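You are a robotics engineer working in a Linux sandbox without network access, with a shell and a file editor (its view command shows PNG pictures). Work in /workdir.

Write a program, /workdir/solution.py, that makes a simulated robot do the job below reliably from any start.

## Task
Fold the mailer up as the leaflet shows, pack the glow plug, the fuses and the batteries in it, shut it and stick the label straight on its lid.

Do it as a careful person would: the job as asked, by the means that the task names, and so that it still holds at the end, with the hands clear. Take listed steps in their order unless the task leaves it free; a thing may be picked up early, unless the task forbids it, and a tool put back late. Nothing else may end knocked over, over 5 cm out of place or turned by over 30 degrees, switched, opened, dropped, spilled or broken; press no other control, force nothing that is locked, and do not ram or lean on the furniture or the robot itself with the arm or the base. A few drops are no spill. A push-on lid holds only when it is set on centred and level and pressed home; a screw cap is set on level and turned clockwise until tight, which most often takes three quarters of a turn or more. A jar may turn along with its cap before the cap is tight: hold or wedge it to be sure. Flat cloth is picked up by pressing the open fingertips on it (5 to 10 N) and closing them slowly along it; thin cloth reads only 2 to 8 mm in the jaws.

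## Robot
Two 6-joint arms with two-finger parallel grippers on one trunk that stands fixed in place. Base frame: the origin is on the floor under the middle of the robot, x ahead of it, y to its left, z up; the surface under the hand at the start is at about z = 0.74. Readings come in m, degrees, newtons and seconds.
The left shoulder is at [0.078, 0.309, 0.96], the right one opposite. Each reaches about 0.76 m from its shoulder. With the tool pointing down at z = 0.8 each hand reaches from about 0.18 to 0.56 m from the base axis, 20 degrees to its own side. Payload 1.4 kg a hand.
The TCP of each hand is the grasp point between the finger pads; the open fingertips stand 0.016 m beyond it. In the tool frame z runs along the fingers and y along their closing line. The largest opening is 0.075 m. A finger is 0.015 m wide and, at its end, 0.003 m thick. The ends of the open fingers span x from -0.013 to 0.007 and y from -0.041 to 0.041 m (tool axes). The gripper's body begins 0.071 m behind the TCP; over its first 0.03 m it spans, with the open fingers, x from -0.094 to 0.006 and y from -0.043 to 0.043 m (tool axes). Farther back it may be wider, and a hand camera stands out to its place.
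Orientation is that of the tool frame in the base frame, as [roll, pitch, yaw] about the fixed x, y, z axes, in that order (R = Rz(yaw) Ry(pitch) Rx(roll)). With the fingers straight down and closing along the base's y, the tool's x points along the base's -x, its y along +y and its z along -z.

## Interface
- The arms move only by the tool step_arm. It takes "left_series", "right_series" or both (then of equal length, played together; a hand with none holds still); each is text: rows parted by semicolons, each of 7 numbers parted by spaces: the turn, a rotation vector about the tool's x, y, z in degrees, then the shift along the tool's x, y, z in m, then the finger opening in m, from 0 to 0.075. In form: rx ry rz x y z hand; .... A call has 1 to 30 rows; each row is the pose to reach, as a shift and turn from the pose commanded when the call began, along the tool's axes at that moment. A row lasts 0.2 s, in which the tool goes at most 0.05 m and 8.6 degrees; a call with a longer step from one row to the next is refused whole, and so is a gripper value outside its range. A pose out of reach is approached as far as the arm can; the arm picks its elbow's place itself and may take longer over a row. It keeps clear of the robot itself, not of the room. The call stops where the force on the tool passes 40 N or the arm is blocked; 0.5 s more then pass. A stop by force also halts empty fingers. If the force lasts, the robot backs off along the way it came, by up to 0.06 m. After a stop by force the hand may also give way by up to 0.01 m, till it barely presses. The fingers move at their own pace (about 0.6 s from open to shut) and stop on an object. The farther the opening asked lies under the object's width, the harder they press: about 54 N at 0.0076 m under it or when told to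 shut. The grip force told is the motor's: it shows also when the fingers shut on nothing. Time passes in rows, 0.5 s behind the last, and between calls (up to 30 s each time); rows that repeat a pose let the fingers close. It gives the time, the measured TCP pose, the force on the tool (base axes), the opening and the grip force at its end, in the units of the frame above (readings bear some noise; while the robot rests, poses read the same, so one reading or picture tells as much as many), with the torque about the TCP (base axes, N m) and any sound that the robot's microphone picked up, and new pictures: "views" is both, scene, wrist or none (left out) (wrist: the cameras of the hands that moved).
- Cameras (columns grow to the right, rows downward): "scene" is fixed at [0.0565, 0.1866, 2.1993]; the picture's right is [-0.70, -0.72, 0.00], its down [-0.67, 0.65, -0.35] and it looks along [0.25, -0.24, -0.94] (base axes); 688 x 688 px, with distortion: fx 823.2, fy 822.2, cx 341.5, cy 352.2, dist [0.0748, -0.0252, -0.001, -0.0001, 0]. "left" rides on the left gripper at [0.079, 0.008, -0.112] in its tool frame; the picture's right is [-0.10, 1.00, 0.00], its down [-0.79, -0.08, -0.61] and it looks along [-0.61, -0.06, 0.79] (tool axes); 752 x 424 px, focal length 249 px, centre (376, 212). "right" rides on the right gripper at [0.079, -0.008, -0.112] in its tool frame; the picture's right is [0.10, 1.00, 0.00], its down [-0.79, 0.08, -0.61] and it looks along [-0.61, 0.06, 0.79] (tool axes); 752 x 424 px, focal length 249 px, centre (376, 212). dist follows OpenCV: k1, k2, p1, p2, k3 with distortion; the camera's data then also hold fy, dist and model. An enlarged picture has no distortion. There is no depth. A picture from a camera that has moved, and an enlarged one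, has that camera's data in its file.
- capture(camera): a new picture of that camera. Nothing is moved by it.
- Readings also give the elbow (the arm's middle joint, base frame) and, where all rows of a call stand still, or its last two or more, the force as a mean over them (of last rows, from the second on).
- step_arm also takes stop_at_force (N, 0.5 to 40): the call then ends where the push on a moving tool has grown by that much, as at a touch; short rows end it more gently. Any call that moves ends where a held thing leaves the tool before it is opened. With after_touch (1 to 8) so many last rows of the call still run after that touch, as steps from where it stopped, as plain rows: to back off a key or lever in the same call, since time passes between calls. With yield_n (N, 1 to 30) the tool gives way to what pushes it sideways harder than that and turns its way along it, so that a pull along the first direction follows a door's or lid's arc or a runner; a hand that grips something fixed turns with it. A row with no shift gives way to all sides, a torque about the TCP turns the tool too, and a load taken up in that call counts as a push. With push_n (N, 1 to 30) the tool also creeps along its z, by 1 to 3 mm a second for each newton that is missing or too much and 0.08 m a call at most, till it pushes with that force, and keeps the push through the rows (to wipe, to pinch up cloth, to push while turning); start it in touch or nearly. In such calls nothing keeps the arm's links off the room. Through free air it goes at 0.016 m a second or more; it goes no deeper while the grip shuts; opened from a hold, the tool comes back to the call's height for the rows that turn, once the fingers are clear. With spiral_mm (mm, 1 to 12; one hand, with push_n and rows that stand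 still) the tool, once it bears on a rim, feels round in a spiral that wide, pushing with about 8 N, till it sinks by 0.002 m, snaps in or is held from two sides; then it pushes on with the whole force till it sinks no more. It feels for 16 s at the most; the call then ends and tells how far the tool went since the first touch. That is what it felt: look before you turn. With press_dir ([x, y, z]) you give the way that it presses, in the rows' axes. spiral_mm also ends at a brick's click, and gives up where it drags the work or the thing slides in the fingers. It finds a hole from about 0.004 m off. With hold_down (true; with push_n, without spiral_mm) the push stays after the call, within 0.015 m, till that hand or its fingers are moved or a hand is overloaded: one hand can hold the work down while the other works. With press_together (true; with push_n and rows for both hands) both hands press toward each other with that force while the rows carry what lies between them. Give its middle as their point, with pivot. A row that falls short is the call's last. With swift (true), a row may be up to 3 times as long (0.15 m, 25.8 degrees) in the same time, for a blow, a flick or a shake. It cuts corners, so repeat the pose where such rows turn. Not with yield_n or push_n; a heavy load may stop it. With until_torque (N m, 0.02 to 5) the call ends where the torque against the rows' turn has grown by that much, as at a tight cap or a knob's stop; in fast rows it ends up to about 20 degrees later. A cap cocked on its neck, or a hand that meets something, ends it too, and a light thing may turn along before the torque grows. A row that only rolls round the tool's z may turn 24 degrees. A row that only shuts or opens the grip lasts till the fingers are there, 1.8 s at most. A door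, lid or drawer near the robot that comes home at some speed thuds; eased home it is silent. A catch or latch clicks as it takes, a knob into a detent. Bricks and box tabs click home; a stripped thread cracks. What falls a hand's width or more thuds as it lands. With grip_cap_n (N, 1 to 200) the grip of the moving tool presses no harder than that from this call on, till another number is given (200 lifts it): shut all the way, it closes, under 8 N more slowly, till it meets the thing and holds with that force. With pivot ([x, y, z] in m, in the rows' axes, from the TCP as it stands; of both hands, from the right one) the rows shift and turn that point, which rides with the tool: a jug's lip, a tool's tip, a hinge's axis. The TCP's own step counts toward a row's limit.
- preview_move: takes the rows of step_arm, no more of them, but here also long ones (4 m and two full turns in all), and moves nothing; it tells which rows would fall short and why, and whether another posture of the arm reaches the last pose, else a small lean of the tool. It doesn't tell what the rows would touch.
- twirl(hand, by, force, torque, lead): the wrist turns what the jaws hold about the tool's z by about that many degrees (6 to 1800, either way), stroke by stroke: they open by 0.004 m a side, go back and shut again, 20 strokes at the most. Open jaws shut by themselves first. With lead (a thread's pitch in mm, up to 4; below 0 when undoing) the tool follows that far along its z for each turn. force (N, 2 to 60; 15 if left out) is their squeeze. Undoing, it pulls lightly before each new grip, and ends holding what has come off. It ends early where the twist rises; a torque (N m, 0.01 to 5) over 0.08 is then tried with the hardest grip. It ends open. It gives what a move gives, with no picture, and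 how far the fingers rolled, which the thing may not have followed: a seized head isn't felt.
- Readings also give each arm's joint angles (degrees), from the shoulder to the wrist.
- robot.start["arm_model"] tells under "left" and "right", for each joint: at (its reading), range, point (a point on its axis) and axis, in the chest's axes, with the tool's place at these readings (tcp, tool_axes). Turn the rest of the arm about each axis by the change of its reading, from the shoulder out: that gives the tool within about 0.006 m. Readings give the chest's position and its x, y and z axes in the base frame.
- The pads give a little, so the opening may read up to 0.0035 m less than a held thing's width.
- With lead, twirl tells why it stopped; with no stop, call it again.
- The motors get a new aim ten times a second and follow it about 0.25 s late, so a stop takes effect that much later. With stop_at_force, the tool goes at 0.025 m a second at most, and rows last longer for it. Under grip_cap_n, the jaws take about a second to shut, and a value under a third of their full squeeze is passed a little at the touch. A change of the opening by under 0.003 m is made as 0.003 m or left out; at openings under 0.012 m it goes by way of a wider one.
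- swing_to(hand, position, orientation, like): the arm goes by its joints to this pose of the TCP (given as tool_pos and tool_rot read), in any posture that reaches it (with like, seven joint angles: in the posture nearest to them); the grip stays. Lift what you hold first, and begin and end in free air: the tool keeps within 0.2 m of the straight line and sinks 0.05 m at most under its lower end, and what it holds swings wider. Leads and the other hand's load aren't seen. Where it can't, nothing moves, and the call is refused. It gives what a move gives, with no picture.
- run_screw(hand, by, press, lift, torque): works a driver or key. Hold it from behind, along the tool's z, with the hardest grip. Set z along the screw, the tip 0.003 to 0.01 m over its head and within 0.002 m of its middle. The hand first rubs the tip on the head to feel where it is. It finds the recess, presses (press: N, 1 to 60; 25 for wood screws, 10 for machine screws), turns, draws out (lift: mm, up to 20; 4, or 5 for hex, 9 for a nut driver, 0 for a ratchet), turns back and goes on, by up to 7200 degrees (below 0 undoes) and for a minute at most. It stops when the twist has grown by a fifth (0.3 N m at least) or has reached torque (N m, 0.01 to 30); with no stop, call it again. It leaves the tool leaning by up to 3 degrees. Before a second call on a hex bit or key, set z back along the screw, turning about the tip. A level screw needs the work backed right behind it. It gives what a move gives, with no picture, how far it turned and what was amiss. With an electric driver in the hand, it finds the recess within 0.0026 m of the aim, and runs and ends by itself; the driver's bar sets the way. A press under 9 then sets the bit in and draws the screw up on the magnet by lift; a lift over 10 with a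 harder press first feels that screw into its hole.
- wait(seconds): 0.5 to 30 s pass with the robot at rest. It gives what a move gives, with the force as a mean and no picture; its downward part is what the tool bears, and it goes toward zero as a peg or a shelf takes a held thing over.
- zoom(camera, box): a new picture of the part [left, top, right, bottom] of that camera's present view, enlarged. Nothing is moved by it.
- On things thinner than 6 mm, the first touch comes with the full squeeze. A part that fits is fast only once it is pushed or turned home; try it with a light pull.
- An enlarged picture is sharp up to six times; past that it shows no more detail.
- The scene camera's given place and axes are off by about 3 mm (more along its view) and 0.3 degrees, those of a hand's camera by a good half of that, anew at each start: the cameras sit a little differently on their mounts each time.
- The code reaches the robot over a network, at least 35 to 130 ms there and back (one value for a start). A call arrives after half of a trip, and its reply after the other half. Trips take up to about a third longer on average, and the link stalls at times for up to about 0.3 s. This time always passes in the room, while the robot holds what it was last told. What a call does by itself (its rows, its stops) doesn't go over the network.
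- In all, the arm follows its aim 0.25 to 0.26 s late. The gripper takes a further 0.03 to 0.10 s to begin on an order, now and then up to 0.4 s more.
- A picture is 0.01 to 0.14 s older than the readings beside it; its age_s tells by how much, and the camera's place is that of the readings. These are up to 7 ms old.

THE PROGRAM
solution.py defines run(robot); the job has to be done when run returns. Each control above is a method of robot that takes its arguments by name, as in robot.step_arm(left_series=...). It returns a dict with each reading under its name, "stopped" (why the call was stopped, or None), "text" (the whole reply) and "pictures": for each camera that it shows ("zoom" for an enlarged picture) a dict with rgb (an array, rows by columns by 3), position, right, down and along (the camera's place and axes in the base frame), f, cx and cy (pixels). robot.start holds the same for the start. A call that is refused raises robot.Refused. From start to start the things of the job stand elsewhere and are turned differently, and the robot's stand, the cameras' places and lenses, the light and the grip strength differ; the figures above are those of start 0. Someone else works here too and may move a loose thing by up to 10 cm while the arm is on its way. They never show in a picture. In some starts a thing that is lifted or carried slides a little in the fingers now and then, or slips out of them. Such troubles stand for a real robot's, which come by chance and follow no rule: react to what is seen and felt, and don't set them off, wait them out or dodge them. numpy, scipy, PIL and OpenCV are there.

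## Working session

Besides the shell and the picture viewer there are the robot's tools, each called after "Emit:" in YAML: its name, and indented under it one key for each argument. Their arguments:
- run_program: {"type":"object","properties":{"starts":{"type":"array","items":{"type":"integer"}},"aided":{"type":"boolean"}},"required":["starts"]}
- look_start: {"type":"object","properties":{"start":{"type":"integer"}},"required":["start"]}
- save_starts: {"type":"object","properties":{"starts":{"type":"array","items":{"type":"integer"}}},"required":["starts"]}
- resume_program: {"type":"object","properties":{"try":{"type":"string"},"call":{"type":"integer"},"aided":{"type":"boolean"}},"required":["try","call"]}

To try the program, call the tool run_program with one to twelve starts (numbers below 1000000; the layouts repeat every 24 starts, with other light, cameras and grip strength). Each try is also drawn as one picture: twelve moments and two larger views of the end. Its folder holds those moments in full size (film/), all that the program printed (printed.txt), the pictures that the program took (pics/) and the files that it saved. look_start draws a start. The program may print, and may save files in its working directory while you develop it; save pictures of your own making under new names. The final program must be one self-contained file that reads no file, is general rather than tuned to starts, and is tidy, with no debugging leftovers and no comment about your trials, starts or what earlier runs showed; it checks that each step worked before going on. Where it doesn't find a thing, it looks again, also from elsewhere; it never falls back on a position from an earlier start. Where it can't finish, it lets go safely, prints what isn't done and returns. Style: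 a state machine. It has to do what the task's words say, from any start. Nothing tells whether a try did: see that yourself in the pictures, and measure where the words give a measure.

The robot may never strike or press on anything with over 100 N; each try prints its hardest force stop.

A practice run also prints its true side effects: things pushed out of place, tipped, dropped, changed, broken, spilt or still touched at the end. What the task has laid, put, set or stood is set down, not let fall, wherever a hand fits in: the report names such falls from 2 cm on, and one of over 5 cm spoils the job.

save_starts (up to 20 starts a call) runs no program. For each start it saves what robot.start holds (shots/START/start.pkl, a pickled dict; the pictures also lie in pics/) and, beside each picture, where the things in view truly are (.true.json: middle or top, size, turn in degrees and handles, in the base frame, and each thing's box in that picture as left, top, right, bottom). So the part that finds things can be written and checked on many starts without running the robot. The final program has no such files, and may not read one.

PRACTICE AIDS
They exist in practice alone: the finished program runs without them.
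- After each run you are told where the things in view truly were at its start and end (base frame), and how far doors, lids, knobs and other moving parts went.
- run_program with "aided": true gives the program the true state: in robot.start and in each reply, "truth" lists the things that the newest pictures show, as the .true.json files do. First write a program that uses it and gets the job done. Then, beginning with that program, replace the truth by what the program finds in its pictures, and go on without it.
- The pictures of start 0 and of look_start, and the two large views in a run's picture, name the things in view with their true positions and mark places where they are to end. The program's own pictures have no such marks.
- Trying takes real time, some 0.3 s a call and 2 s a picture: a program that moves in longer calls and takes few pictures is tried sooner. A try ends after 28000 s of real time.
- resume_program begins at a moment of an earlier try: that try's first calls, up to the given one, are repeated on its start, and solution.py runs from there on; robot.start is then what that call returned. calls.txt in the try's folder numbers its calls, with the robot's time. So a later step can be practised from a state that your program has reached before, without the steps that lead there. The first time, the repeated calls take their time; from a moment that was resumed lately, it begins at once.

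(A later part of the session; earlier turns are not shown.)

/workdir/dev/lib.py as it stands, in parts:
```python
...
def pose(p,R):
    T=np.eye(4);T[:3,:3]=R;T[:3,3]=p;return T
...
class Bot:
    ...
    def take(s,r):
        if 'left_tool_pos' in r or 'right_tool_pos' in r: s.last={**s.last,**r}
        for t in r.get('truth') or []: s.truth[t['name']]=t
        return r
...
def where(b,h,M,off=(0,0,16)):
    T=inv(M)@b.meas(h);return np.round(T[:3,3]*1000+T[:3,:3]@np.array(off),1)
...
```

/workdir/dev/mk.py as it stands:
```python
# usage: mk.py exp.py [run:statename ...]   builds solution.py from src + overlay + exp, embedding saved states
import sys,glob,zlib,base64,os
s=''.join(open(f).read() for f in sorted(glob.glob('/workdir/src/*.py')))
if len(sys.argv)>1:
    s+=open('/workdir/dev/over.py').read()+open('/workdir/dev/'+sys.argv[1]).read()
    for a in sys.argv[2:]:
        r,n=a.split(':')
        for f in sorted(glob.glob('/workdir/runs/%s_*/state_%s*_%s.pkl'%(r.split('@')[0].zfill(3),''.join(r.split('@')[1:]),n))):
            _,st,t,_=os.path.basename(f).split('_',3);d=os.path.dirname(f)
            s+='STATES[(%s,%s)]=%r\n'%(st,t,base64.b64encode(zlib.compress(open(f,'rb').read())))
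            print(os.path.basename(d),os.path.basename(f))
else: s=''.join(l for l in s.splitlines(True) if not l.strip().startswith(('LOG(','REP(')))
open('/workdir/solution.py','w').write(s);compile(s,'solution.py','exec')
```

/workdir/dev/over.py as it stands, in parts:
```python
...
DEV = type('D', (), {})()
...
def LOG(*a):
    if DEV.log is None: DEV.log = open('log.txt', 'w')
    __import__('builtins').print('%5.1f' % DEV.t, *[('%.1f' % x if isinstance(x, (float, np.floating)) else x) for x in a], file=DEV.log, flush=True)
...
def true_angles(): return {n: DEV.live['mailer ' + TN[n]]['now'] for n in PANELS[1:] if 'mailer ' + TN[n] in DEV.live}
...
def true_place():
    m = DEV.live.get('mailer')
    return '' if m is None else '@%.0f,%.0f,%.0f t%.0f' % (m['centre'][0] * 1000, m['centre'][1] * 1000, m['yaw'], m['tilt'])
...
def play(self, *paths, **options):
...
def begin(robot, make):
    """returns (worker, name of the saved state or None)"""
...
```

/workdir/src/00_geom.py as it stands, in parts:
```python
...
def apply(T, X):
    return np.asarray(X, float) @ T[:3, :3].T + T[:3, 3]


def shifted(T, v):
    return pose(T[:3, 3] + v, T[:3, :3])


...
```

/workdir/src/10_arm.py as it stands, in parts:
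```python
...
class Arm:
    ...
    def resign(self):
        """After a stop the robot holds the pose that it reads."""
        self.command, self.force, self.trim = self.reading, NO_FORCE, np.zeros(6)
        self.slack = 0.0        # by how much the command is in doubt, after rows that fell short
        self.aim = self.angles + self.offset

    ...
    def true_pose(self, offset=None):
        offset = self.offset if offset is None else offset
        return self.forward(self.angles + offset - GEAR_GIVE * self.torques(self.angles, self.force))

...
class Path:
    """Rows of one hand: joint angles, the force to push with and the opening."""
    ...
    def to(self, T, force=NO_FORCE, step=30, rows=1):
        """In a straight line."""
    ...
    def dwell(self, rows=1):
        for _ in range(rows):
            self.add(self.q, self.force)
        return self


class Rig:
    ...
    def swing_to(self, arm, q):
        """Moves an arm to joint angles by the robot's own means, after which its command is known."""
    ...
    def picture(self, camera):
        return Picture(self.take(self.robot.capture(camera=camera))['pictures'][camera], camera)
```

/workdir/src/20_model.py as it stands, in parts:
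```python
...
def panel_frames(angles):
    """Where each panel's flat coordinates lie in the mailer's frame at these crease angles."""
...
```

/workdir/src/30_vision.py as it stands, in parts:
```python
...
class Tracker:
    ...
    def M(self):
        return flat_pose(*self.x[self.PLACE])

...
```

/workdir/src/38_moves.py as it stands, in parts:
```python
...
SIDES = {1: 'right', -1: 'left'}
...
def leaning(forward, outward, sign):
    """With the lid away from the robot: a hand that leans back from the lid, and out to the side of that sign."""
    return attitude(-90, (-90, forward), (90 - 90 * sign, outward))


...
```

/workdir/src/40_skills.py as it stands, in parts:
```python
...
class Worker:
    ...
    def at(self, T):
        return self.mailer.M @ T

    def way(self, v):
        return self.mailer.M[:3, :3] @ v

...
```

```bash
cd /workdir; cat src/50_plan.py src/60_job.py
```

```text
# ---------------------------------------------------------------- room to work in

CLOSING_PLACE = flat_pose(424, -5, -90)
AMPLE, ENOUGH = 24, 11              # the margin that a move is planned with, and that it is still made with


def legs(*stops):
    """Poses, close together, that lead from each stop to the next."""
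    poses = [stops[0]]
    for A, B in zip(stops, stops[1:]):
        distance, angle = gap(A, B)
        poses += [blend(A, B, t) for t in np.linspace(0, 1, int(np.ceil(max(distance / 22, angle / 6) - 0.05)) + 1)[1:]]
    return poses


def card_points(angles, poses):
    """Points on the edges of the mailer in each of these poses."""
    X = edge_places(angles, slice(None, None, 4), np.zeros(len(EDGE_PANEL[::4])))[0]
    return np.array([apply(M, X) for M in poses])


class Planner(Packer):
    """Finds the places at which the mailer can be worked on, and the ways to get it there and the cartons out of the way."""

    def __init__(self, robot):
        super().__init__(robot)
        self.side = 1           # where the lid lies while the front and the back wall are raised
        self.sites = {}         # by the name of a move: the mailer's place for it, and the points that it sweeps

    def swept(self, M, keys, angles):
        return np.vstack([self.hand[sign].body(M @ T) for sign, T in keys] + [card_points(angles, [M])[0]])

    def margin(self, M, keys, angles=None):
        """How well hands reach these poses with the mailer at M, and keep off the shelf and the feeder."""
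        margins = []
        for sign, T in keys:
            arm = self.hand[sign]
            q = arm.posture(M @ T)
            if q is None:
                return -100
            margins.append(3 * np.minimum(q - arm.low, arm.high - q).min())
        X = self.swept(M, keys, angles or self.angles)
        return min(*margins, shelf_distance(X), self.label.distance(X).min())

    def site(self, moves, places, start):
        """The place at which the most of these moves can be made in a row, and their number."""
        def merit(M):
            margins = []
            for move in moves:
                margins.append(self.margin(M, move.keys, move.bend.rest))
                if margins[-1] < AMPLE:
                    break
            good = [margin for margin in margins if margin >= AMPLE]
            distance, angle = gap(start, M)
            return len(good), min(good + [45] if good else margins) - distance / 12 - angle

        (count, _), M = max(((merit(M), M) for M in places), key=lambda entry: entry[0])
        return M, max(count, 1)

    def plan(self):
        """Chooses the mailer's places for all moves up to the rolled sides."""
        M = self.mailer.M
        ahead = card_points(self.angles, [M])[..., 0]
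        self.near, self.far = min(self.near, ahead.min() + 25), max(self.far, ahead.max() + 5)
        options = []
        for side in (1, -1):
            moves, angles = rehearse(self.angles, lambda angles: wall_move(angles, side))
            places = [flat_pose(405, y, 90 - 90 * side) for y in range(-80, 161, 20)]
            first, count = self.site(moves, places, M)
            options.append(((count, -gap(M, first)[1]), side, moves, places))
        _, self.side, moves, places = max(options, key=lambda option: option[0])
        stages = [(moves, places), (rehearse(angles, lambda angles: ear_move(angles) or side_move(angles))[0],
                                    [flat_pose(x, y, -90) for x in (400, 420) for y in range(40, 201, 20)])]
        for moves, places in stages:
            while moves:
                goal, count = self.site(moves, places, M)
                way = card_points(moves[0].bend.rest, self.course(M, goal, moves[0].bend.rest)).reshape(-1, 3)
                for move in moves[:count]:
                    X = np.vstack([way, self.swept(goal, move.keys, move.bend.rest)])
                    self.sites[move.name], way = (goal, X[X[:, 2] < 50]), way[:0]
                LOG('site', goal[:2, 3], bearing(goal[:3, 0]), [move.name for move in moves[:count]])
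                M, moves = goal, moves[count:]

    def course(self, M, goal, angles):
        """The mailer's poses on its way to a goal. Without a handle it slides or turns, and turns only where there is room."""
        if has_handle(angles):
            return legs(M, goal)
        start, end = M @ MIDDLE, goal @ MIDDLE
        distance, angle = gap(M, goal)
        if angle < (12 if distance > 25 else 4):
            return legs(M, shifted(M, (goal - M)[:3, 3]))
        pivots = [T[:3, 3] for T in (start, end) if 380 < T[0, 3] < 475 and -60 < T[1, 3] < 170]
        options = []
        for pivot in pivots + [(x, y, 0) for x in (390, 415, 440, 465) for y in range(-40, 161, 25)]:
            poses = [T @ inv(MIDDLE) for T in legs(start, pose(pivot, start[:3, :3]), pose(pivot, end[:3, :3]), end)]
            X = card_points(angles, poses)
            lack = (np.maximum(0, 28 - self.label.distance(X).min(1)) + np.maximum(0, X[..., 0].max(1) - self.far)
                    + np.maximum(0, 160 - X[..., 0].min(1)))
            slides = sum(np.linalg.norm(T[:3, 3] - pivot) > 1 for T in (start, end))
            options.append((len(poses) + 12 * slides + lack.sum() / 2, poses))
        return min(options, key=lambda option: option[0])[1]

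    def in_the_way(self, X):
        return [carton for carton in self.cartons if not carton.packed and carton.T is not None and carton.distance(X).min() < 24]

    def way_out(self, carton, zone, later):
        """What it costs to drag a carton out of a zone, and better out of a later one too; and the fingers' poses for it."""
        card = card_points(self.angles, [self.mailer.M])[0]
        others = np.vstack([other.rim() for other in self.cartons if other is not carton and other.T is not None] + [UP * 1000])
        least = [min(limit, carton.distance(X).min() - 1) for X, limit in ((card, 6), (others, 12))]
        options = []
        for x in range(int(np.clip(carton.T[0, 3], 310, 365)), 580, 22):
            for y in range(170, 525, 22):
                way = legs(carton.T, pose([x, y, carton.height], carton.T[:3, :3]))
                near = [np.array([carton.distance(X, T).min() for T in way]) for X in (card, others)]
                if len(way) > 1 and near[0].min() >= max(least[0], 0.5):
                    lacks = [(38 - carton.distance(X, way[-1]).min()) * weight for X, weight in ((zone, 30), (later, 5), (others, 10))]
                    options.append((22 * len(way) + np.maximum(lacks, 0).sum() + 300 * (near[1].min() < least[1]), way))
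        for cost, way in sorted(options, key=lambda option: option[0])[:40]:
            if self.carton_grasp(carton, way[-1]) is not None:
                poses = self.dragging(carton, way)
                if poses:
                    return cost, poses
        return np.inf, None

    def label_plan(self):
        """The way of holding the label, and the mailer's place, that leave the most room for peeling and laying it."""
        M, options = self.mailer.M, []
        places = [M] + [pose([425, y, 0], M[:3, :3]) for y in (0, -45, -90, -130)]
        for style in [(camera, lean, tilt) for tilt in (45, 33) for camera in (180, 0) for lean in (0, 20, -20, 40)]:
            poses = [self.label.T @ T for T in peeling(style)]
            postures = [self.right.posture(T) for T in poses]
            if any(q is None for q in postures):
                continue
            reach = min(3 * np.minimum(postures - self.right.low, self.right.high - postures).min(),
                        shelf_distance(np.vstack([self.right.body(T) for T in poses])))
            keys = [(1, T) for T in laying(style)[::3] + [shifted(laying(style)[0], UP * 45), BESIDE_LABEL]]
            keys += [(-1, T) for T in (on_label(10, 40), on_label(10, -38), shifted(on_label(10, 40), UP * 60))]
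            hands = apart(self.left.body(M @ on_label(8, 34)), self.right.body(M @ laying(style)[-1]))
            for place in places:
                merit = min(reach, self.margin(place, keys), hands - 25, 30) - gap(M, place)[0] / 25 - abs(style[1]) / 10 - (45 - style[2]) / 3
                options.append((merit, style, place))
        if not options:
            raise Trouble('the label is out of reach')
        LOG('label plan', max(options, key=lambda option: option[0])[:2])
        return max(options, key=lambda option: option[0])[1:]


# ---------------------------------------------------------------- the job

class GiveUp(Exception):
    """A step has failed too often."""


class Job(Planner):
    """The state machine. Each state does one thing and names the next state; take_stock goes by what has been seen."""

    def __init__(self, robot):
        super().__init__(robot)
        self.attempts = Counter()
        self.wanted = None          # the course on which the mailer is to be moved
        self.corrections = 0        # how many short moves of the mailer have been made in a row
        self.blocking = None        # the cartons to be moved, and the zone that they are to leave
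        self.tabs = Counter()       # by a side's sign: how many of its two tabs have clicked home
        self.inspected = False
        self.style = None           # how the label is held
        self.label_state = 'on the feeder'

    def run(self):
        state = 'survey'
        try:
            while state != 'done':
                state = self.step(state)
        except GiveUp as reason:
            print('Stopped:', reason)
            self.leave()
        for _, work in self.undone():
            print('Not done:', work)

    def step(self, state):
        try:
            return getattr(self, state)()
        except (Trouble, self.rig.robot.Refused) as trouble:
            LOG('TROUBLE', state, trouble)
            self.attempt('trouble in ' + state, 8, str(trouble))
            return 'recover'

    def attempt(self, name, limit, reason='it does not succeed'):
        """Counts an attempt at something, and tells how many went before."""
        self.attempts[name] += 1
        if self.attempts[name] > limit:
            raise GiveUp('%s: %s' % (name, reason))
        return self.attempts[name] - 1

    def undone(self):
        """The states whose work is not done, in their order, each with its work."""
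        angles, shut = self.angles, self.angles['lid'] > 80
        steps = [('raise_walls', 'raising the front and the back wall', wall_move(angles, self.side)),
                 ('fold_ears', 'folding the ears in', ear_move(angles)),
                 ('seat_tabs', 'pressing the tabs home', self.unseated()),
                 ('roll_sides', 'rolling the side walls in', side_move(angles)),
                 ('pack', 'packing the goods', not all(carton.packed for carton in self.cartons)),
                 ('fold_wings', 'folding the wings of the lid', not shut and wing_move(angles)),
                 ('fold_flap', 'folding the tuck flap', not shut and angles['flap'] < 42),
                 ('shut_lid', 'shutting the lid', not shut),
                 ('peel_label', 'peeling the label off', self.label_state == 'on the feeder'),
                 ('lay_label', 'laying the label on the lid', self.label_state in ('on the feeder', 'in the hand')),
                 ('smooth_label', 'sticking the label down straight', self.label_state != 'stuck')]
        return [(state, work) for state, work, pending in steps if pending]

    def unseated(self):
        return [sign for sign in SIDES if rolled(self.angles, sign) and self.tabs[sign] < 2]

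    def take_stock(self):
        return (self.undone() + [('finish', '')])[0][0]

    # -------- getting ready

    def survey(self):
        pictures = {name: Picture(data, name) for name, data in self.rig.robot.start['pictures'].items()}
        self.mailer.place(450, 0, 0)
        self.mailer.place(*self.mailer.search(pictures['scene'], (450, 0, 0), 200, 180), 6, 3)
        self.mailer.observe(pictures['scene'])
        self.mailer.observe(pictures['left'], pictures['right'])
        for thing in self.things:
            self.spot(thing, pictures['scene'])
        for arm in self.hand.values():
            self.rig.swing_to(arm, arm.posture(pose([330, 250 * arm.side, 170], attitude(150 * arm.side))))
        self.look()
        return 'lay_plan'

    def lay_plan(self):
        missing = [thing for thing in self.things if thing.T is None]
        if missing:
            self.find(*missing)
            self.park(self.left, self.right)
        self.plan()
        return 'take_stock'

    def head_for(self, goal, X=None):
        """The state that brings the mailer nearer to a goal, or clears the way there and the points X of cartons."""
        self.wanted = self.course(self.mailer.M, goal, self.angles)
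        zone = card_points(self.angles, self.wanted).reshape(-1, 3)
        return self.clear(zone if X is None else np.vstack([zone, X])) or 'move_mailer'

    def clear(self, zone):
        """The state that clears a zone of cartons, or None if there are none in it."""
        self.blocking = self.in_the_way(zone), zone
        return 'move_carton' if self.blocking[0] else None

    def move_carton(self):
        self.attempt('moving the cartons', 24)
        cartons, zone = self.blocking
        later = np.vstack([zone] + [X for name, (_, X) in self.sites.items() if name not in self.attempts and not self.inspected])
        ways = [(*self.way_out(carton, zone, later), carton) for carton in cartons]
        _, poses, carton = min(ways, key=lambda way: way[0])
        if poses is None:
            raise Trouble('the %s cannot be moved' % carton.name)
        LOG('drag', carton.name, poses[0][:2, 3], poses[-1][:2, 3], [round(way[0]) for way in ways if way[1]])
        if self.right.true_pose()[1, 3] > -150:
            self.park(self.right)
        self.drag(carton, poses)
        return 'take_stock'

    def move_mailer(self):
        self.attempt('moving the mailer', 20)
        LOG('move', self.wanted[0][:2, 3], bearing(self.wanted[0][:3, 0]), '->', self.wanted[-1][:2, 3], bearing(self.wanted[-1][:3, 0]))
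        course = self.wanted
        self.corrections = self.corrections + 1 if len(course) < 4 else 0
        turns = [gap(A, B)[1] > 0.1 for A, B in zip(course, course[1:])]
        leg = course[:(turns + [not turns[0]]).index(not turns[0]) + 1]
        if has_handle(self.angles):
            self.steer(course)
        elif turns[0]:
            self.swivel(leg)
        else:
            self.slide(leg)
        return 'take_stock'

    def lies_at(self, goal, distance, angle):
        """Whether the mailer lies within these bounds of a goal. They widen with each small correction that falls short."""
        return (gap(self.mailer.M, goal) < np.array([distance, angle]) * (1 + self.corrections / 4)).all()

    def make_room(self, move):
        """The state that makes room for a move, or None if it can be made where the mailer lies."""
        M, goal = self.mailer.M, self.sites[move.name][0]
        if self.lies_at(goal, 12, 5) or self.lies_at(goal, np.inf, 13) and self.margin(M, move.keys) > ENOUGH:
            return self.clear(self.swept(M, move.keys, self.angles))
        return self.head_for(goal, self.swept(goal, move.keys, self.angles))

    def make_ready_to_close(self):
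        """The state that brings the mailer to where it is packed and shut, or None if it is there."""
        return None if self.lies_at(CLOSING_PLACE, 20, 7) else self.head_for(CLOSING_PLACE)

    # -------- folding

    def make(self, move):
        if state := self.make_room(move):
            return state
        self.attempt(move.name, 5)
        if isinstance(move.bend, Roll):
            self.count_tabs(move.sign, self.roll(move))
        else:
            self.fold(move)
        return 'take_stock'

    def raise_walls(self):
        return self.make(wall_move(self.angles, self.side))

    def fold_ears(self):
        return self.make(ear_move(self.angles))

    def roll_sides(self):
        return self.make(side_move(self.angles))

    def seat_tabs(self):
        sign = self.unseated()[0]
        before, clicks = self.attempt('the tabs on the ' + SIDES[sign], 8), self.rig.clicks
        self.seat(self.hand[sign], sign, (0, -26, 22)[before % 3])
        self.count_tabs(sign, self.rig.clicks - clicks + 2 * (before % 3 == 2))
        return 'take_stock'

    def count_tabs(self, sign, clicks):
        """Two tabs in their slots lock a side, and two locked sides the walls between them."""
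        self.tabs[sign] += clicks
        if self.tabs[sign] >= 2 and rolled(self.angles, sign):
            self.mailer.know(double_wall(sign), 0)
        if min(self.tabs[1], self.tabs[-1]) >= 2 and not side_move(self.angles):
            self.mailer.know(dict.fromkeys(WALLS, 90), 0)

    # -------- packing

    def pack(self):
        if self.load:
            return 'set_carton_in'
        if state := self.make_ready_to_close():
            return state
        loose = [carton for carton in self.cartons if not carton.packed]
        if not self.inspected or any(carton.T is None for carton in loose):
            self.park(self.left)
            self.go((self.right, self.at(shifted(on_wall(1), [60, -10, 90]))))
            self.find(*loose)
            self.inspected = True
        next_ones = loose[:1] if loose[0].in_front else loose
        for carton in next_ones:
            G = self.carton_grasp(carton, carton.T)
            if G is not None:
                self.attempt('picking up the ' + carton.name, 8)
                self.pick(carton, G)
                return 'pack'
        self.blocking = next_ones, card_points(self.angles, [self.mailer.M])[0]
        return 'move_carton'

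    def set_carton_in(self):
        self.set_in()
        return 'check_packing'

    def check_packing(self):
        T = self.inspect()
        alone = not any(carton.packed for carton in self.cartons[1:])
        if T is not None and self.cartons[0].packed and alone and T[1, 3] > -24 and self.attempt('making room inside', 9) < 3:
            self.nudge(T)
            return 'check_packing'
        for carton in self.cartons:
            carton.T = None if carton.packed else carton.T
        return 'take_stock'

    # -------- shutting and labelling

    def fold_wings(self):
        if state := self.make_ready_to_close():
            return state
        move = wing_move(self.angles)
        self.attempt(move.name, 4)
        self.fold(move)
        return 'take_stock'

    def fold_flap(self):
        if state := self.make_ready_to_close():
            return state
        self.attempt('folding the flap', 4)
        self.crease_flap(self.right, self.left, 1)
        return 'take_stock'

    def shut_lid(self):
        self.attempt('shutting the lid', 4)
        self.tuck(self.right, 1)
        return 'take_stock'

    def peel_label(self):
        self.style, place = self.label_plan()
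        if not self.lies_at(place, 20, 5):
            return self.head_for(place)
        self.attempt('peeling the label', 6)
        self.park(self.left)
        if self.peel(self.style):
            self.label_state = 'in the hand'
        return 'take_stock'

    def lay_label(self):
        self.attempt('laying the label', 3)
        self.lay(self.style)
        self.label_state = 'on the lid'
        return 'take_stock'

    def smooth_label(self):
        self.attempt('smoothing the label', 2, 'it is not seen to lie straight on the lid')
        self.smooth()
        T = self.label_on_lid()
        if T is not None and abs(wrap(bearing(T[:3, 0]), 180)) < 10:
            self.label_state = 'stuck'
        return 'take_stock'

    def finish(self):
        self.park(self.left, self.right)
        self.look()
        return 'take_stock' if self.undone() else 'done'

    # -------- when something has gone wrong

    def let_go(self, arm):
        """A hand that carries nothing eases off, opens if it grips the card, and backs away."""
        path = Path(arm).to(arm.true_pose(), rows=2)
        if arm.width > 1:
            path.grip(max(arm.opening, arm.width + 14)).dwell(3)
        self.rig.play(path.by(UP * 25 - path.pose[:3, 2] * 35 if path.pose[2, 3] < 150 else -path.pose[:3, 2] * 35))
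        self.rig.play(self.up(arm, 110))

    def recover(self):
        """Gets the hands clear and looks at everything afresh."""
        if self.load and self.left.width < 5:
            self.load, self.left.shape = None, HAND_POINTS
        busy = [self.left] * bool(self.load) + [self.right] * (self.label_state == 'in the hand')
        for arm in self.hand.values():
            if arm not in busy:
                self.let_go(arm)
        self.park(self.left, self.right)
        self.mailer.expect({name: self.angles[name] for name in WALLS + ('lid', 'flap') if self.angles[name] > 8}, UNSURE)
        self.mailer.disturb(10, 4)
        self.look()
        if not self.sites:
            return 'lay_plan'
        if self.load:
            return 'take_stock'
        if self.inspected and not all(carton.packed for carton in self.cartons):
            self.inspected = False
            return 'check_packing'
        self.find(*[carton for carton in self.cartons if not carton.packed])
        return 'take_stock'

    def leave(self):
        """Sets down what is held, and takes the hands away."""
        try:
            if self.load:
                self.go((self.left, shifted(self.load[1], UP * 30)))
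                self.unload(self.load[1])
            for arm in self.hand.values():
                self.let_go(arm)
            self.park(self.left, self.right)
        except (Trouble, self.rig.robot.Refused) as trouble:
            print('The hands are not clear:', trouble)


def run(robot):
    Job(robot).run()
```

```bash
cd /workdir; cat src/20_model.py; cat dev/x14.py dev/x15.py dev/x9.py; cat dev/v.sh
```

```text
# ---------------------------------------------------------------- the mailer's shape

HALF = 1.4      # half the thickness of the card


def quarter(x, y, r, first):
    return [(x + r * cos(a), y + r * sin(a)) for a in first + np.linspace(0, 90, 5)]


def cut_pattern():
    """For each panel: its parent, a point on its crease, the way away from the crease, and its outline."""
    flap = [(-77.7, 224.3), (77.7, 224.3)] + quarter(55.7, 255, 22, 0) + quarter(-55.7, 255, 22, 90)
    ear = [(90, 60), (138.5, 60), (142.5, 64), (142.5, 97), (118, 111), (90, 113)]
    wing = [(82, 117), (95, 120.3), (105, 127.3), (115, 139), (131.5, 163.5), (131.5, 201), (82, 218)]
    inner = [(158, -54), (214.7, -51), (214.7, 51), (158, 54)]
    panels = {'base': (None, (0, 0), (0, 1), rectangle(-93.2, 93.2, -56.6, 56.6)),
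              'front': ('base', (0, -56.6), (0, -1), rectangle(-90, 90, -114.8, -56.6)),
              'back': ('base', (0, 56.6), (0, 1), rectangle(-90, 90, 56.6, 114.8)),
              'lid': ('back', (0, 114.8), (0, 1), rectangle(-82, 82, 114.8, 224.3)),
              'flap': ('lid', (0, 224.3), (0, 1), flap)}
    for s, side in ((1, 'right '), (-1, 'left ')):
        def mirrored(outline, t=1):
            return (np.array(outline) * (s, t))[::s * t]
        panels[side + 'front ear'] = ('front', (s * 90, 0), (s, 0), mirrored(ear, -1))
        panels[side + 'back ear'] = ('back', (s * 90, 0), (s, 0), mirrored(ear))
        panels[side + 'outer'] = ('base', (s * 93.2, 0), (s, 0), mirrored(rectangle(93.2, 151.2, -58.2, 58.2)))
        panels[side + 'top'] = (side + 'outer', (s * 151.2, 0), (s, 0), mirrored(rectangle(151.2, 158, -55, 55)))
        panels[side + 'inner'] = (side + 'top', (s * 158, 0), (s, 0), mirrored(inner))
        panels[side + 'wing'] = ('lid', (s * 82, 0), (s, 0), mirrored(wing))
    return ({n: p[0] for n, p in panels.items()}, {n: np.r_[p[1], 0.0] for n, p in panels.items()},
            {n: np.r_[p[2], 0.0] for n, p in panels.items()}, {n: np.array(p[3], float) for n, p in panels.items()})


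PARENT, CREASE, AWAY, OUTLINE = cut_pattern()
PANELS = list(PARENT)
SLOTS = [rectangle(x - 2.2, x + 2.2, y - 12, y + 12) for x in (-86.2, 86.2) for y in (-30, 30)]


def panel_frames(angles):
    """Where each panel's flat coordinates lie in the mailer's frame at these crease angles."""
    frames = {'base': pose(UP * HALF)}
    for name in PANELS[1:]:
        away = AWAY[name]
        R = turn(np.array([away[1], -away[0], 0]) * angles[name])
        frames[name] = frames[PARENT[name]] @ pose(CREASE[name] - R @ CREASE[name], R)
    return frames


def edge_samples(spacing=4):
    """Points along all cut edges and creases: panel number, place, tangent, outward normal, is a crease."""
    samples = []
    loops = [(name, OUTLINE[name], 1) for name in PANELS] + [('base', slot, -1) for slot in SLOTS]
    for name, outline, sign in loops:
        joined = [other for other in PANELS if PARENT[other] == name or PARENT[name] == other]
        for a, b in zip(outline, np.roll(outline, -1, 0)):
            along = unit(b - a)
            out = sign * np.array([along[1], -along[0]])
            n = max(1, int(np.linalg.norm(b - a) / spacing))
            for p in a + np.outer((np.arange(n) + 0.5) / n, b - a):
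                notch = name == 'front' and abs(p[0]) < 12 and p[1] < -114
                tab = name.endswith('inner') and abs(p[0]) > 214 and 18 < abs(p[1]) < 42
                beyond = [other for other in joined if outside(OUTLINE[other], p + out / 2) < 0]
                if not notch and beyond in ([], [PARENT[name]]):
                    samples.append([PANELS.index(name), *(p + out * 3 * tab), 0, *along, 0, *out, 0, len(beyond)])
    samples = np.array(samples)
    return samples[:, 0].astype(int), samples[:, 1:4], samples[:, 4:7], samples[:, 7:10], samples[:, 10] > 0


EDGE_PANEL, EDGE_POINT, EDGE_TANGENT, EDGE_OUT, EDGE_IS_CREASE = edge_samples()


def card_met(frames, eye, X, skip=None):
    """For rays from the eye through points X: how far along (1 at X) each first meets card, and which panel."""
    depth, which = np.full(len(X), np.inf), np.full(len(X), -1)
    for i, name in enumerate(PANELS):
        back = inv(frames[name])
        origin = apply(back, eye)
        rays = apply(back, X) - origin
        t = (np.sign(origin[2]) * HALF - origin[2]) / np.where(abs(rays[:, 2]) < 1e-9, 1e-9, rays[:, 2])
        spot = origin + t[:, None] * rays
        met = (t > 0) & (t < depth) & (outside(OUTLINE[name], spot) < 0)
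        if name == 'base':
            met &= outside(SLOTS[-1], abs(spot)) > 0
        if skip is not None:
            met &= skip != i
        depth[met], which[met] = t[met], i
    return depth, which



def card_distance(angles, X):
    """How near points in the mailer's frame come to the card."""
    nearest = np.inf
    for name, F in panel_frames(angles).items():
        Y = apply(inv(F), X)
        Y = Y[abs(Y[:, 2]) < 40]
        nearest = min(nearest, np.hypot(np.maximum(outside(OUTLINE[name], Y), 0), Y[:, 2]).min(initial=40))
    return nearest
def experiment(robot):
    w,name=begin(robot,Job)
    move=wall_move(w.angles,w.side);panel=move.bend.panel
    arm,holder=w.hand[move.sign],w.hand[-move.sign];camera=90+90*w.side;x=0
    away=AWAY[panel];out=bearing(away);edge=away*(OUTLINE[panel]@away[:2]).max()+np.array([-30*w.side,0,0]);L=np.linalg.norm((edge-CREASE[panel])*[0,1,0])
    R0=attitude(camera)
    w.park(holder)
    def ang(): return true_angles().get(panel,-99)
    def attempt(G,P,delta,rows,over=5,top=6,g=5):
        R=attitude(camera,(out,2.1+delta));T0=pose(edge+away*(g-37.5)+UP*CARD/2,R)
        w.approach(50,(arm,T0)) if arm.true_pose()[2,3]>70 or gap(arm.true_pose(),w.at(T0))[0]>90 else (w.rig.play(Path(arm).to(w.at(shifted(T0,UP*40)))),w.look())
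        A=w.way(away);T0=w.at(T0)
        w.rig.play(Path(arm).grip(75).to(shifted(T0,UP*8),rows=3));w.rig.settle(arm,shifted(T0,UP*8),1.5)
        w1=75-g-over
        w.rig.play(Path(arm).to(T0,-UP*2,rows=2).to(T0,-UP*P,rows=3).dwell())
        H=arm.true_pose();e0=(H-T0)[:3,3];rot0=turn_of(H[:3,:3]@T0[:3,:3].T)@np.cross(UP,A)
        w.rig.play(Path(arm).grip(w1).dwell(3),grip_cap_n=30)
        H=arm.true_pose();e=(H-T0)[:3,3];F=arm.felt.copy();wa=arm.width;rot=turn_of(H[:3,:3]@T0[:3,:3].T)@np.cross(UP,A)
        pivot=H[:3,3]-A*(arm.width/2+1.5)+UP*1.4;H=pose(H[:3,3],T0[:3,:3])
        path=Path(arm).grip(w1-4).dwell(1)
        for a in np.linspace(0,top+delta+P*.2,rows+1)[1:]:
            Q=turn(np.cross(A,UP)*a);path.to(pose(pivot+Q@(H[:3,3]-pivot),Q@H[:3,:3]),-UP*P)
        w.rig.play(path.dwell(),grip_cap_n=G)
        a=ang();H2=arm.true_pose();F2=arm.felt.copy();rot2=-turn_of(H2[:3,:3]@H[:3,:3].T)@np.cross(UP,A)+rot
        w.rig.wait(1)
        LOG('G',G,'P',P,'d',delta,'rows',rows,'over',over,'| e %.0f>%.0f %.0f rot %.1f>%.1f F %.0f %.0f w %.1f'%(e0@A,e@A,e[2],rot0,rot,F@A,F[2],wa),'| ang',a,ang(),'rot %.1f w %.1f F %.0f %.0f'%(rot2,arm.width,F2@A,F2[2]),'OK' if a>3 else '')
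        w.rig.play(Path(arm).to(H,-UP*4,rows=3).grip(75).dwell(2).to(shifted(T0,UP*25),rows=2),grip_cap_n=200)
        if ang()>.25: LOG('   left',ang())
    for v in [(12,18,0,2),(8,18,0,2),(18,22,0,2),(12,18,1,2),(12,18,-1,2),(12,18,0,8),(30,12,0,2),(30,18,0,2),(6,14,0,2),(12,18,0,2,9),(12,22,1,2,9),(12,22,-1,2,9),(12,18,2,2,9),(12,18,-2,2,9)]:
        try: attempt(*v)
        except Trouble as t: LOG(v,t);break
def TAB(tag,sign=1):
    w=DEV.worker;T=true_angles();A={**w.angles,**T};F=panel_frames(A);s=SIDES[sign]
    tab=apply(F[s+' inner'],[sign*217.7,0,0]);g=[]
    for ear,t in (('front',-1),('back',1)):
        P=apply(inv(F[s+' top'])@F[s+' %s ear'%ear],[[sign*118,t*111,0],[sign*95,t*112.6,0]]);g.append(P[:,2].min())
    arm=w.hand[sign]
    LOG(tag,'tab x %.2f z %.2f'%(abs(tab[0]),tab[2]),'ear gap',np.array(g),'w %.1f'%arm.width,'tip',w.where(arm)[:3,3],'F',w.mailer.M[:3,:3].T@arm.felt,*['%s=%.1f'%(short(k),T[k]) for k in ('front','back',s+' outer',s+' top',s+' inner') if k in T],'clicks',w.rig.clicks)
def experiment(robot):
    w,name=begin(robot,Job);arm=w.right;sign=1
    w.rig.take(robot.start);arm.resign();arm.opening=0;H0=w.where(arm);w.rig.picture('left')
    def rock(P,z,D,Q,far=-21):
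        H=w.where(arm);T=pose([H0[0,3]+2,H[1,3],z],leaning(31,0,sign))
        w.rig.play(Path(arm).to(arm.true_pose()).grip(arm.width+4).dwell().to(w.at(T),rows=2).dwell())
        w.rig.play(Path(arm).grip(0).dwell(4),grip_cap_n=P);TAB('P %d z %d D %d Q %d'%(P,z,D,Q))
        H=w.where(arm);A=np.array([H[0,3]+sign*4,H[1,3],58])
        for lean in range(-7,far-1,-7):
            Q_=turn([0,sign*lean,0])
            w.rig.play(Path(arm).to(w.at(pose(A+Q_@(H[:3,3]-A),Q_@H[:3,:3])),w.way([-sign*Q,0,-D]),rows=2).dwell())
            TAB('   lean %d (%.0f)'%(lean,sign*turn_of(w.where(arm)[:3,:3]@H[:3,:3].T)[1]))
            if w.rig.clicks: return True
        w.rig.play(Path(arm).to(w.at(H),rows=3));TAB('   back')
    for v in [(25,42,12,0),(40,42,12,0),(54,45,16,0)]:
        if rock(*v): break
_step=Job.step
def step(self,state):
    n=DEV.n;t=time.time();A=dict(self.angles);new=_step(self,state)
    if DEV.n>n or getattr(DEV,'dry',0) and state!='take_stock' and time.time()-t>1:
        DEV.states=getattr(DEV,'states',0)+1;M=self.mailer.M;T=true_angles()
        LOG('--',state,*(['>',new] if new!='take_stock' else []),'|',*['%s=%.0f%s'%(short(k),v,'(%.0f)'%T[k] if k in T else '') for k,v in self.angles.items() if abs(v-A[k])>3 or abs(v-T.get(k,v))>6],'@%.0f,%.0f,%.0f'%(M[0,3],M[1,3],bearing(M[:3,0])),*([true_place()] if T else []),'c%d'%(DEV.n+DEV.snap))
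        if not getattr(DEV,'dry',0):
            if DEV.snap: SNAP(230)
            SAVE('%s%d'%(new,DEV.n))
    return 'done' if new in DEV.stop else new
Job.step=step;DEV.stop=();DEV.snap=True
def experiment(robot):
    w,name=begin(robot,Job)
    if name: Job.survey=lambda self:name.rstrip('0123456789')
    w.run()
#!/bin/bash
# v.sh RUN START from to [grep-v pattern]
f=/workdir/runs/$(printf %03d $((10#$1)))_start$2/log.txt
awk -v a=$3 -v b=$4 '$1>=a && $1<=b' $f | grep -v "spot \|PRINT Not\| site \|${5:-xxxx}" | sed -E 's/array\(//g; s/\]\)/]/g; s/ +/ /g; s/\[ /[/g; s/ \]/]/g; s/([0-9])\.[0-9]?([] ,])/\1\2/g' | cut -c1-${W:-200}
```

```bash
cd /workdir; cat > dev/x16.py <<'E'
def TAB(tag,sign=1):
    w=DEV.worker;T=true_angles();A={**w.angles,**T};F=panel_frames(A);s=SIDES[sign]
    tab=apply(F[s+' inner'],[sign*217.7,0,0]);arm=w.hand[sign]
    LOG(tag,'tab %.2f %.2f'%(abs(tab[0]),tab[2]),'w %.1f'%arm.width,'tip',w.where(arm)[:3,3].round(),'F',(w.mailer.M[:3,:3].T@arm.felt).round(),*['%.0f'%T[k] for k in ('front','back',s+' outer',s+' top',s+' inner') if k in T],true_place(),'clicks',w.rig.clicks)
def experiment(robot):
    w,name=begin(robot,Job);arm=w.right;sign=1;holder=w.left
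    w.rig.take(robot.start);arm.resign();arm.opening=0;holder.resign();holder.opening=holder.width;w.rig.picture('left');TAB('start')
    G=holder.true_pose();H=w.where(arm)
    w.rig.swing_to(arm,arm.angles);w.rig.picture('left');TAB('synced')
    T=pose([H[0,3],H[1,3],H[2,3]],leaning(31,-4,sign))
    def push(N,D,tag,shift=0):
        w.rig.play(Path(arm).to(w.at(shifted(T,[shift,0,0])),w.way([N,0,-D]),rows=2).dwell(),Path(holder).to(G,w.way([-N*.6,0,-16]),rows=2).dwell(),grip_cap_n=200);w.rig.picture('left');TAB('%s N %d D %d'%(tag,N,D))
    push(6,3,'shut')
    arm.opening=18;push(6,4,'open',4.5)
    for N,D in ((6,7),(10,11),(14,15),(18,20),(22,24)):
        push(N,D,'',4.5)
        if w.rig.clicks: break
    push(2,0,'ease',4.5);push(0,0,'off',-2)
E
grep -n "def begin" -A22 dev/overlay.py | head -50; python3 dev/mk.py x16.py 56@55:take_stock273; grep -h "rolled\|squeezed\|slid" runs/053_start44/log.txt | cut -c1-220 | head; sed -n 283,292p runs/056_start55/calls.txt | cut -c1-150
```

```text
056_start55 state_55_3549_take_stock273.pkl
355.2 rolled r [81.6 -0.7 25.5] aim [84.2  0.  20.2] F [ 1.7 -3.   5.2] w 29.6 | RF=90 RB=92 Rou=90 Rto=96 Rin=64 LF=92 LB=88 @439,29,-92 t0
358.3 squeezed r [87.4 -0.8 25.9] aim [81.6 -0.7 25.5] F [ 4.7 -4.   0.9] w 9.0 | RF=90 RB=90 Rou=90 Rto=74 Rin=106 LF=95 LB=91 @439,29,-92 t0
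363.0 slid r [90.2 -1.5 15.9] aim [87.4 -0.8 23.9] F [ 0.  -0.3 20.8] w 9.4 | RF=90 RB=90 Rou=90 Rto=81 Rin=100 LF=95 LB=91 @438,29,-92 t0
443.5 rolled l [-72.6  11.3  32.5] aim [-84.2   0.   20.2] F [ 0.5 -1.   4.7] w 29.3 | RF=90 RB=90 Rou=90 Rto=95 Rin=84 LF=90 LB=90 Lou=89 Lto=98 Lin=50 @450,-39,-98 t0
447.3 squeezed l [-71.   11.6  39.8] aim [-72.6  11.3  32.5] F [-6.4 -4.2  3.3] w 16.4 | RF=90 RB=90 Rou=90 Rto=95 Rin=84 LF=90 LB=90 Lou=90 Lto=90 Lin=72 @450,-40,-98 t2
452.2 squeezed l [-72.9  12.7  39.9] aim [-72.6  11.3  32.5] F [-5.9 -4.9  3.9] w 13.7 | RF=90 RB=90 Rou=90 Rto=95 Rin=84 LF=90 LB=90 Lou=90 Lto=77 Lin=91 @451,-40,-99 t0
456.8 squeezed l [-74.4  13.   39.6] aim [-72.6  11.3  32.5] F [-4.4 -4.7  3.1] w 10.5 | RF=90 RB=90 Rou=90 Rto=95 Rin=84 LF=90 LB=90 Lou=90 Lto=71 Lin=110 @451,-41,-99 t0
461.7 slid l [-74.3   9.8  36.9] aim [-74.4  13.   37.6] F [-1.1 -3.1 25.1] w 10.1 | RF=90 RB=90 Rou=90 Rto=95 Rin=84 LF=90 LB=90 Lou=90 Lto=80 Lin=100 @450,-40,-98 t0
840.2 rolled l [-96.6  -2.7  60.1] aim [-92.9  -0.   16.1] F [-6.6 -8.7 17.4] w 13.3 | RF=90 Rou=90 Rto=95 Rin=85 Rwi=89 LF=90 Lou=90 Lto=81 Lin=98 Lwi=89 @448,-154,-103 t0
844.3 squeezed l [-91.6  -3.3  60.5] aim [-96.6  -2.7  60.1] F [-3.9 -4.5  0.1] | RF=90 Rou=90 Rto=95 Rin=85 Rwi=89 LF=90 Lou=90 Lto=81 Lin=98 Lwi=89 @448,-154,-103 t0
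283 375.3 s step_arm
284 375.4 s capture
285 375.5 s capture
286 380.1 s step_arm
287 385.2 s step_arm
288 388.7 s step_arm
289 389.7 s step_arm
290 391.5 s step_arm
291 393.3 s step_arm
292 395.2 s step_armgrep: dev/overlay.py: No such file or directory
```

Emit:
resume_program:
  try: "056_start55"
  call: 288
  aided: true

```text
start 55: the program ran to its end; ended at 397 s after 12 calls; force stops 0; side effects: order mailer left front ear is still touched; order mailer left back ear is still touched; order mailer right side is still touched; order mailer right inner is still touched; picture: runs/069_start55/film.png
truly, at the start (base frame, m): mailer middle [0.54, 0.047, 0.741], turned 91.0 degrees; glow plug middle [0.742, 0.394, 0.749], turned 34.0 degrees; mailer inside top [0.536, 0.047, 0.743], turned 91.0 degrees; fuses middle [0.532, 0.533, 0.748], turned -133.0 degrees; batteries middle [0.464, 0.328, 0.748], turned -53.0 degrees; label middle [0.489, -0.276, 0.815], turned -121.0 degrees; mailer tuck flap middle [0.291, 0.043, 0.741], turned to -0.0 degrees (shut 90.0, open 0.0); mailer left lid wing middle [0.372, -0.059, 0.741], turned to 0.0 degrees (shut 90.0, open 0.0); mailer lid middle [0.371, 0.045, 0.741], turned to -0.0 degrees (shut 90.0, open 0.0); mailer right lid wing middle [0.368, 0.148, 0.741], turned to 0.0 degrees (shut 90.0, open 0.0); mailer right back ear middle [0.454, 0.161, 0.741], turned to 0.0 degrees (shut 90.0, open 0.0); mailer left back ear middle [0.458, -0.069, 0.741], turned to 0.0 degrees (shut 90.0, open 0.0); mailer back wall middle [0.455, 0.046, 0.741], turned to -0.0 degrees (shut 90.0, open 0.0); mailer right inner wall middle [0.537, 0.234, 0.741], turned to 0.0 degrees (shut 90.0, open 0.0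); mailer right wall top middle [0.538, 0.202, 0.741], turned to 0.0 degrees (shut 90.0, open 0.0); mailer right outer wall middle [0.538, 0.17, 0.741], turned to -0.0 degrees (shut 90.0, open 0.0)
truly, at the end (base frame, m): mailer middle [0.418, 0.129, 0.742], turned -90.0 degrees; glow plug middle [0.742, 0.394, 0.749], turned 34.0 degrees; mailer inside top [0.422, 0.129, 0.743], turned -90.0 degrees; fuses middle [0.532, 0.533, 0.748], turned -133.0 degrees; batteries middle [0.531, 0.413, 0.748], turned -57.0 degrees; label middle [0.489, -0.276, 0.815], turned -121.0 degrees; mailer right outer wall middle [0.418, 0.036, 0.771], turned to 90.1 degrees (shut 90.0, open 0.0); mailer right inner wall middle [0.418, 0.043, 0.774], turned to 114.2 degrees (shut 90.0, open 0.0); mailer right front ear middle [0.387, 0.039, 0.769], turned to 89.6 degrees (shut 90.0, open 0.0); mailer right back ear middle [0.45, 0.039, 0.77], turned to 89.6 degrees (shut 90.0, open 0.0); mailer right wall top middle [0.418, 0.039, 0.801], turned to 62.7 degrees (shut 90.0, open 0.0); mailer left front ear middle [0.385, 0.23, 0.769], turned to 63.9 degrees (shut 90.0, open 0.0); mailer left back ear middle [0.453, 0.229, 0.77], turned to 64.8 degrees (shut 90.0, open 0.0); mailer left outer wall middle [0.418, 0.252, 0.742], turned to 0.4 degrees (shut 90.0, open 0.0); mailer left wall top middle [0.418, 0.284, 0.742], turned to -0.1 degrees (shut 90.0, open 0.0); mailer left lid wing middle [0.48, 0.232, 0.855], turned to 0.0 degrees (shut 90.0, open 0.0)
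truly, parts that move: mailer tuck flap turns from 90 (shut) to 0 (open) degrees: -0 at the start, -0 to -0 on the way, -0 at the end; mailer left lid wing turns from 90 (shut) to 0 (open) degrees: 0 at the start, 0 to 0 on the way, 0 at the end; mailer lid turns from 90 (shut) to 0 (open) degrees: -0 at the start, -0 to -0 on the way, -0 at the end; mailer right lid wing turns from 90 (shut) to 0 (open) degrees: 0 at the start, 0 to 0.2 on the way, 0.2 at the end; mailer right back ear turns from 90 (shut) to 0 (open) degrees: 0 at the start, 0 to 89.9 on the way, 89.6 at the end; mailer left back ear turns from 90 (shut) to 0 (open) degrees: 0 at the start, 0 to 80.6 on the way, 64.8 at the end; mailer back wall turns from 90 (shut) to 0 (open) degrees: -0 at the start, -0 to -0 on the way, -0 at the end; mailer right inner wall turns from 90 (shut) to 0 (open) degrees: 0 at the start, 0 to 118.4 on the way, 114.2 at the end
```

```bash
cd /workdir; cut -c1-200 runs/069_start55/log.txt; grep -h "rolled\|squeezed\|slid\|touch right outer" runs/056_start*/log.txt | cut -c1-170 | head -12; ls dev
```

```text
388.7 resumed (55, 3549) take_stock273
388.7 start tab 86.81 2.92 w 8.5 tip [85.  8. 28.] F [ 5. -3.  1.] 90 61 118 @420,137,-89 t1 clicks 0
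389.6 synced tab 86.81 2.92 w 8.5 tip [86.  8. 29.] F [0. 0. 2.] 90 61 118 @420,137,-89 t1 clicks 0
391.0 shut N 6 D 3 tab 86.87 2.85 w 8.8 tip [87.  7. 30.] F [ 1. -3.  4.] 90 62 118 @420,137,-89 t1 clicks 0
392.4 open N 6 D 4 tab 86.86 2.83 w 18.4 tip [92.  7. 23.] F [-9.  1.  2.] 90 62 117 @420,137,-89 t0 clicks 0
393.8  N 6 D 7 tab 86.85 2.82 w 18.4 tip [91.  7. 22.] F [-7.  2.  3.] 90 62 117 @420,137,-89 t0 clicks 0
395.2  N 10 D 11 tab 86.93 2.77 w 18.7 tip [91.  6. 20.] F [-10.   0.   7.] 90 63 117 @420,137,-89 t0 clicks 0
397.1 STOPPED stopped in row 3 (right hand): the arm was blocked (hand on something outside); the commanded pose is now the measured one
397.1 TRACE [('run', 2580), ('experiment', 2597), ('push', 2593), ('play', 2543), ('play', 342)] <run_path>.Trouble: stopped in row 3 (right hand): the arm was blocked (hand on something outside); the
329.7 touch right outer [-3.1 -3.4  1. ] F [12.8 -5.   3.3]
345.0 touch right outer [-3.3 -0.7  1.1] F [ 3.8 -4.8  2.2]
380.1 touch right outer [-2.8 -6.5 -1.6] F [ 1.7 -3.1  1. ]
385.2 rolled r [81.4  1.5 24.5] aim [84.2  0.  20.2] F [ 4.  -2.6  2.5] w 29.4 | RF=90 RB=90 Rou=89 Rto=73 Rin=87 LF=83 LB=82 @420,137,-89 t0
388.7 squeezed r [84.9  1.5 27.3] aim [81.4  1.5 24.5] F [ 5.3 -2.6  1.6] w 8.5 | RF=90 RB=90 Rou=90 Rto=61 Rin=118 LF=82 LB=81 @420,137,-89 t1
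393.3 slid r [84.   0.2 24.2] aim [84.9  1.5 25.3] F [-0.5 -1.4 22.9] w 8.8 | RF=90 RB=90 Rou=90 Rto=63 Rin=117 LF=81 LB=80 @420,137,-89 t0
398.3 squeezed r [85.5  1.  26.7] aim [81.4  1.5 24.5] F [ 5.6 -3.5  2.3] w 8.5 | RF=90 RB=90 Rou=90 Rto=60 Rin=119 LF=82 LB=80 @421,137,-89 t1
402.8 slid r [83.8 -0.5 23.7] aim [85.5  1.  24.7] F [ 0.2 -1.2 24.7] w 8.5 | RF=90 RB=90 Rou=90 Rto=61 Rin=119 LF=81 LB=80 @420,136,-89 t0
407.6 squeezed r [85.9 -0.4 26.1] aim [81.4  1.5 24.5] F [ 5.3 -3.7  0.5] w 8.5 | RF=90 RB=90 Rou=90 Rto=60 Rin=119 LF=81 LB=80 @420,136,-89 t1
412.3 slid r [83.2 -1.3 24.5] aim [85.9 -0.4 24.1] F [ 1.9 -2.9 23.9] w 8.7 | RF=90 RB=90 Rou=90 Rto=61 Rin=119 LF=81 LB=79 @420,136,-89 t0
416.9 squeezed r [86.  -1.2 24.9] aim [81.4  1.5 24.5] F [ 5.3 -4.4  1. ] w 8.5 | RF=90 RB=90 Rou=90 Rto=61 Rin=119 LF=81 LB=80 @421,136,-89 t1
421.8 slid r [83.2 -4.4 21.5] aim [86.  -1.2 22.9] F [ 3.  -1.2 23.9] w 8.7 | RF=90 RB=90 Rou=90 Rto=61 Rin=119 LF=81 LB=79 @421,136,-89 t0
a.png
an3.py
an4.py
an6.py
b.png
b.sh
cal.pkl
chk.py
dry.py
dryall.sh
dryr.py
drysum.sh
e1.py
e2.py
e3.py
e4.py
e5.py
e6.py
e7.py
e8.py
ed.py
k.py
lg.sh
lga.sh
lgb.sh
lib.py
m0.png
m1.png
m2.png
m3.png
mk.py
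mont.py
ob.py
off.py
over.py
rect.py
replay.py
rmap.py
sheet.py
t1.py
t10.py
t11.py
t12.py
t13.py
t14.py
t15.py
t16.py
t17.py
t18.py
t19.py
t2.py
t20.py
t21.py
t22.py
t23.py
t24.py
t25.py
t26.py
t27.py
t28.py
t29.py
t3.py
t30.py
t31.py
t32.py
t4.py
t5.py
t6.py
t7.py
t8.py
t9.py
v.sh
vis.py
vt.py
warn.py
x1.py
x10.py
x11.py
x12.py
x13.py
x14.py
x15.py
x16.py
x2.py
x3.py
x4.py
x5.py
x6.py
x7.py
x8.py
x9.py
```

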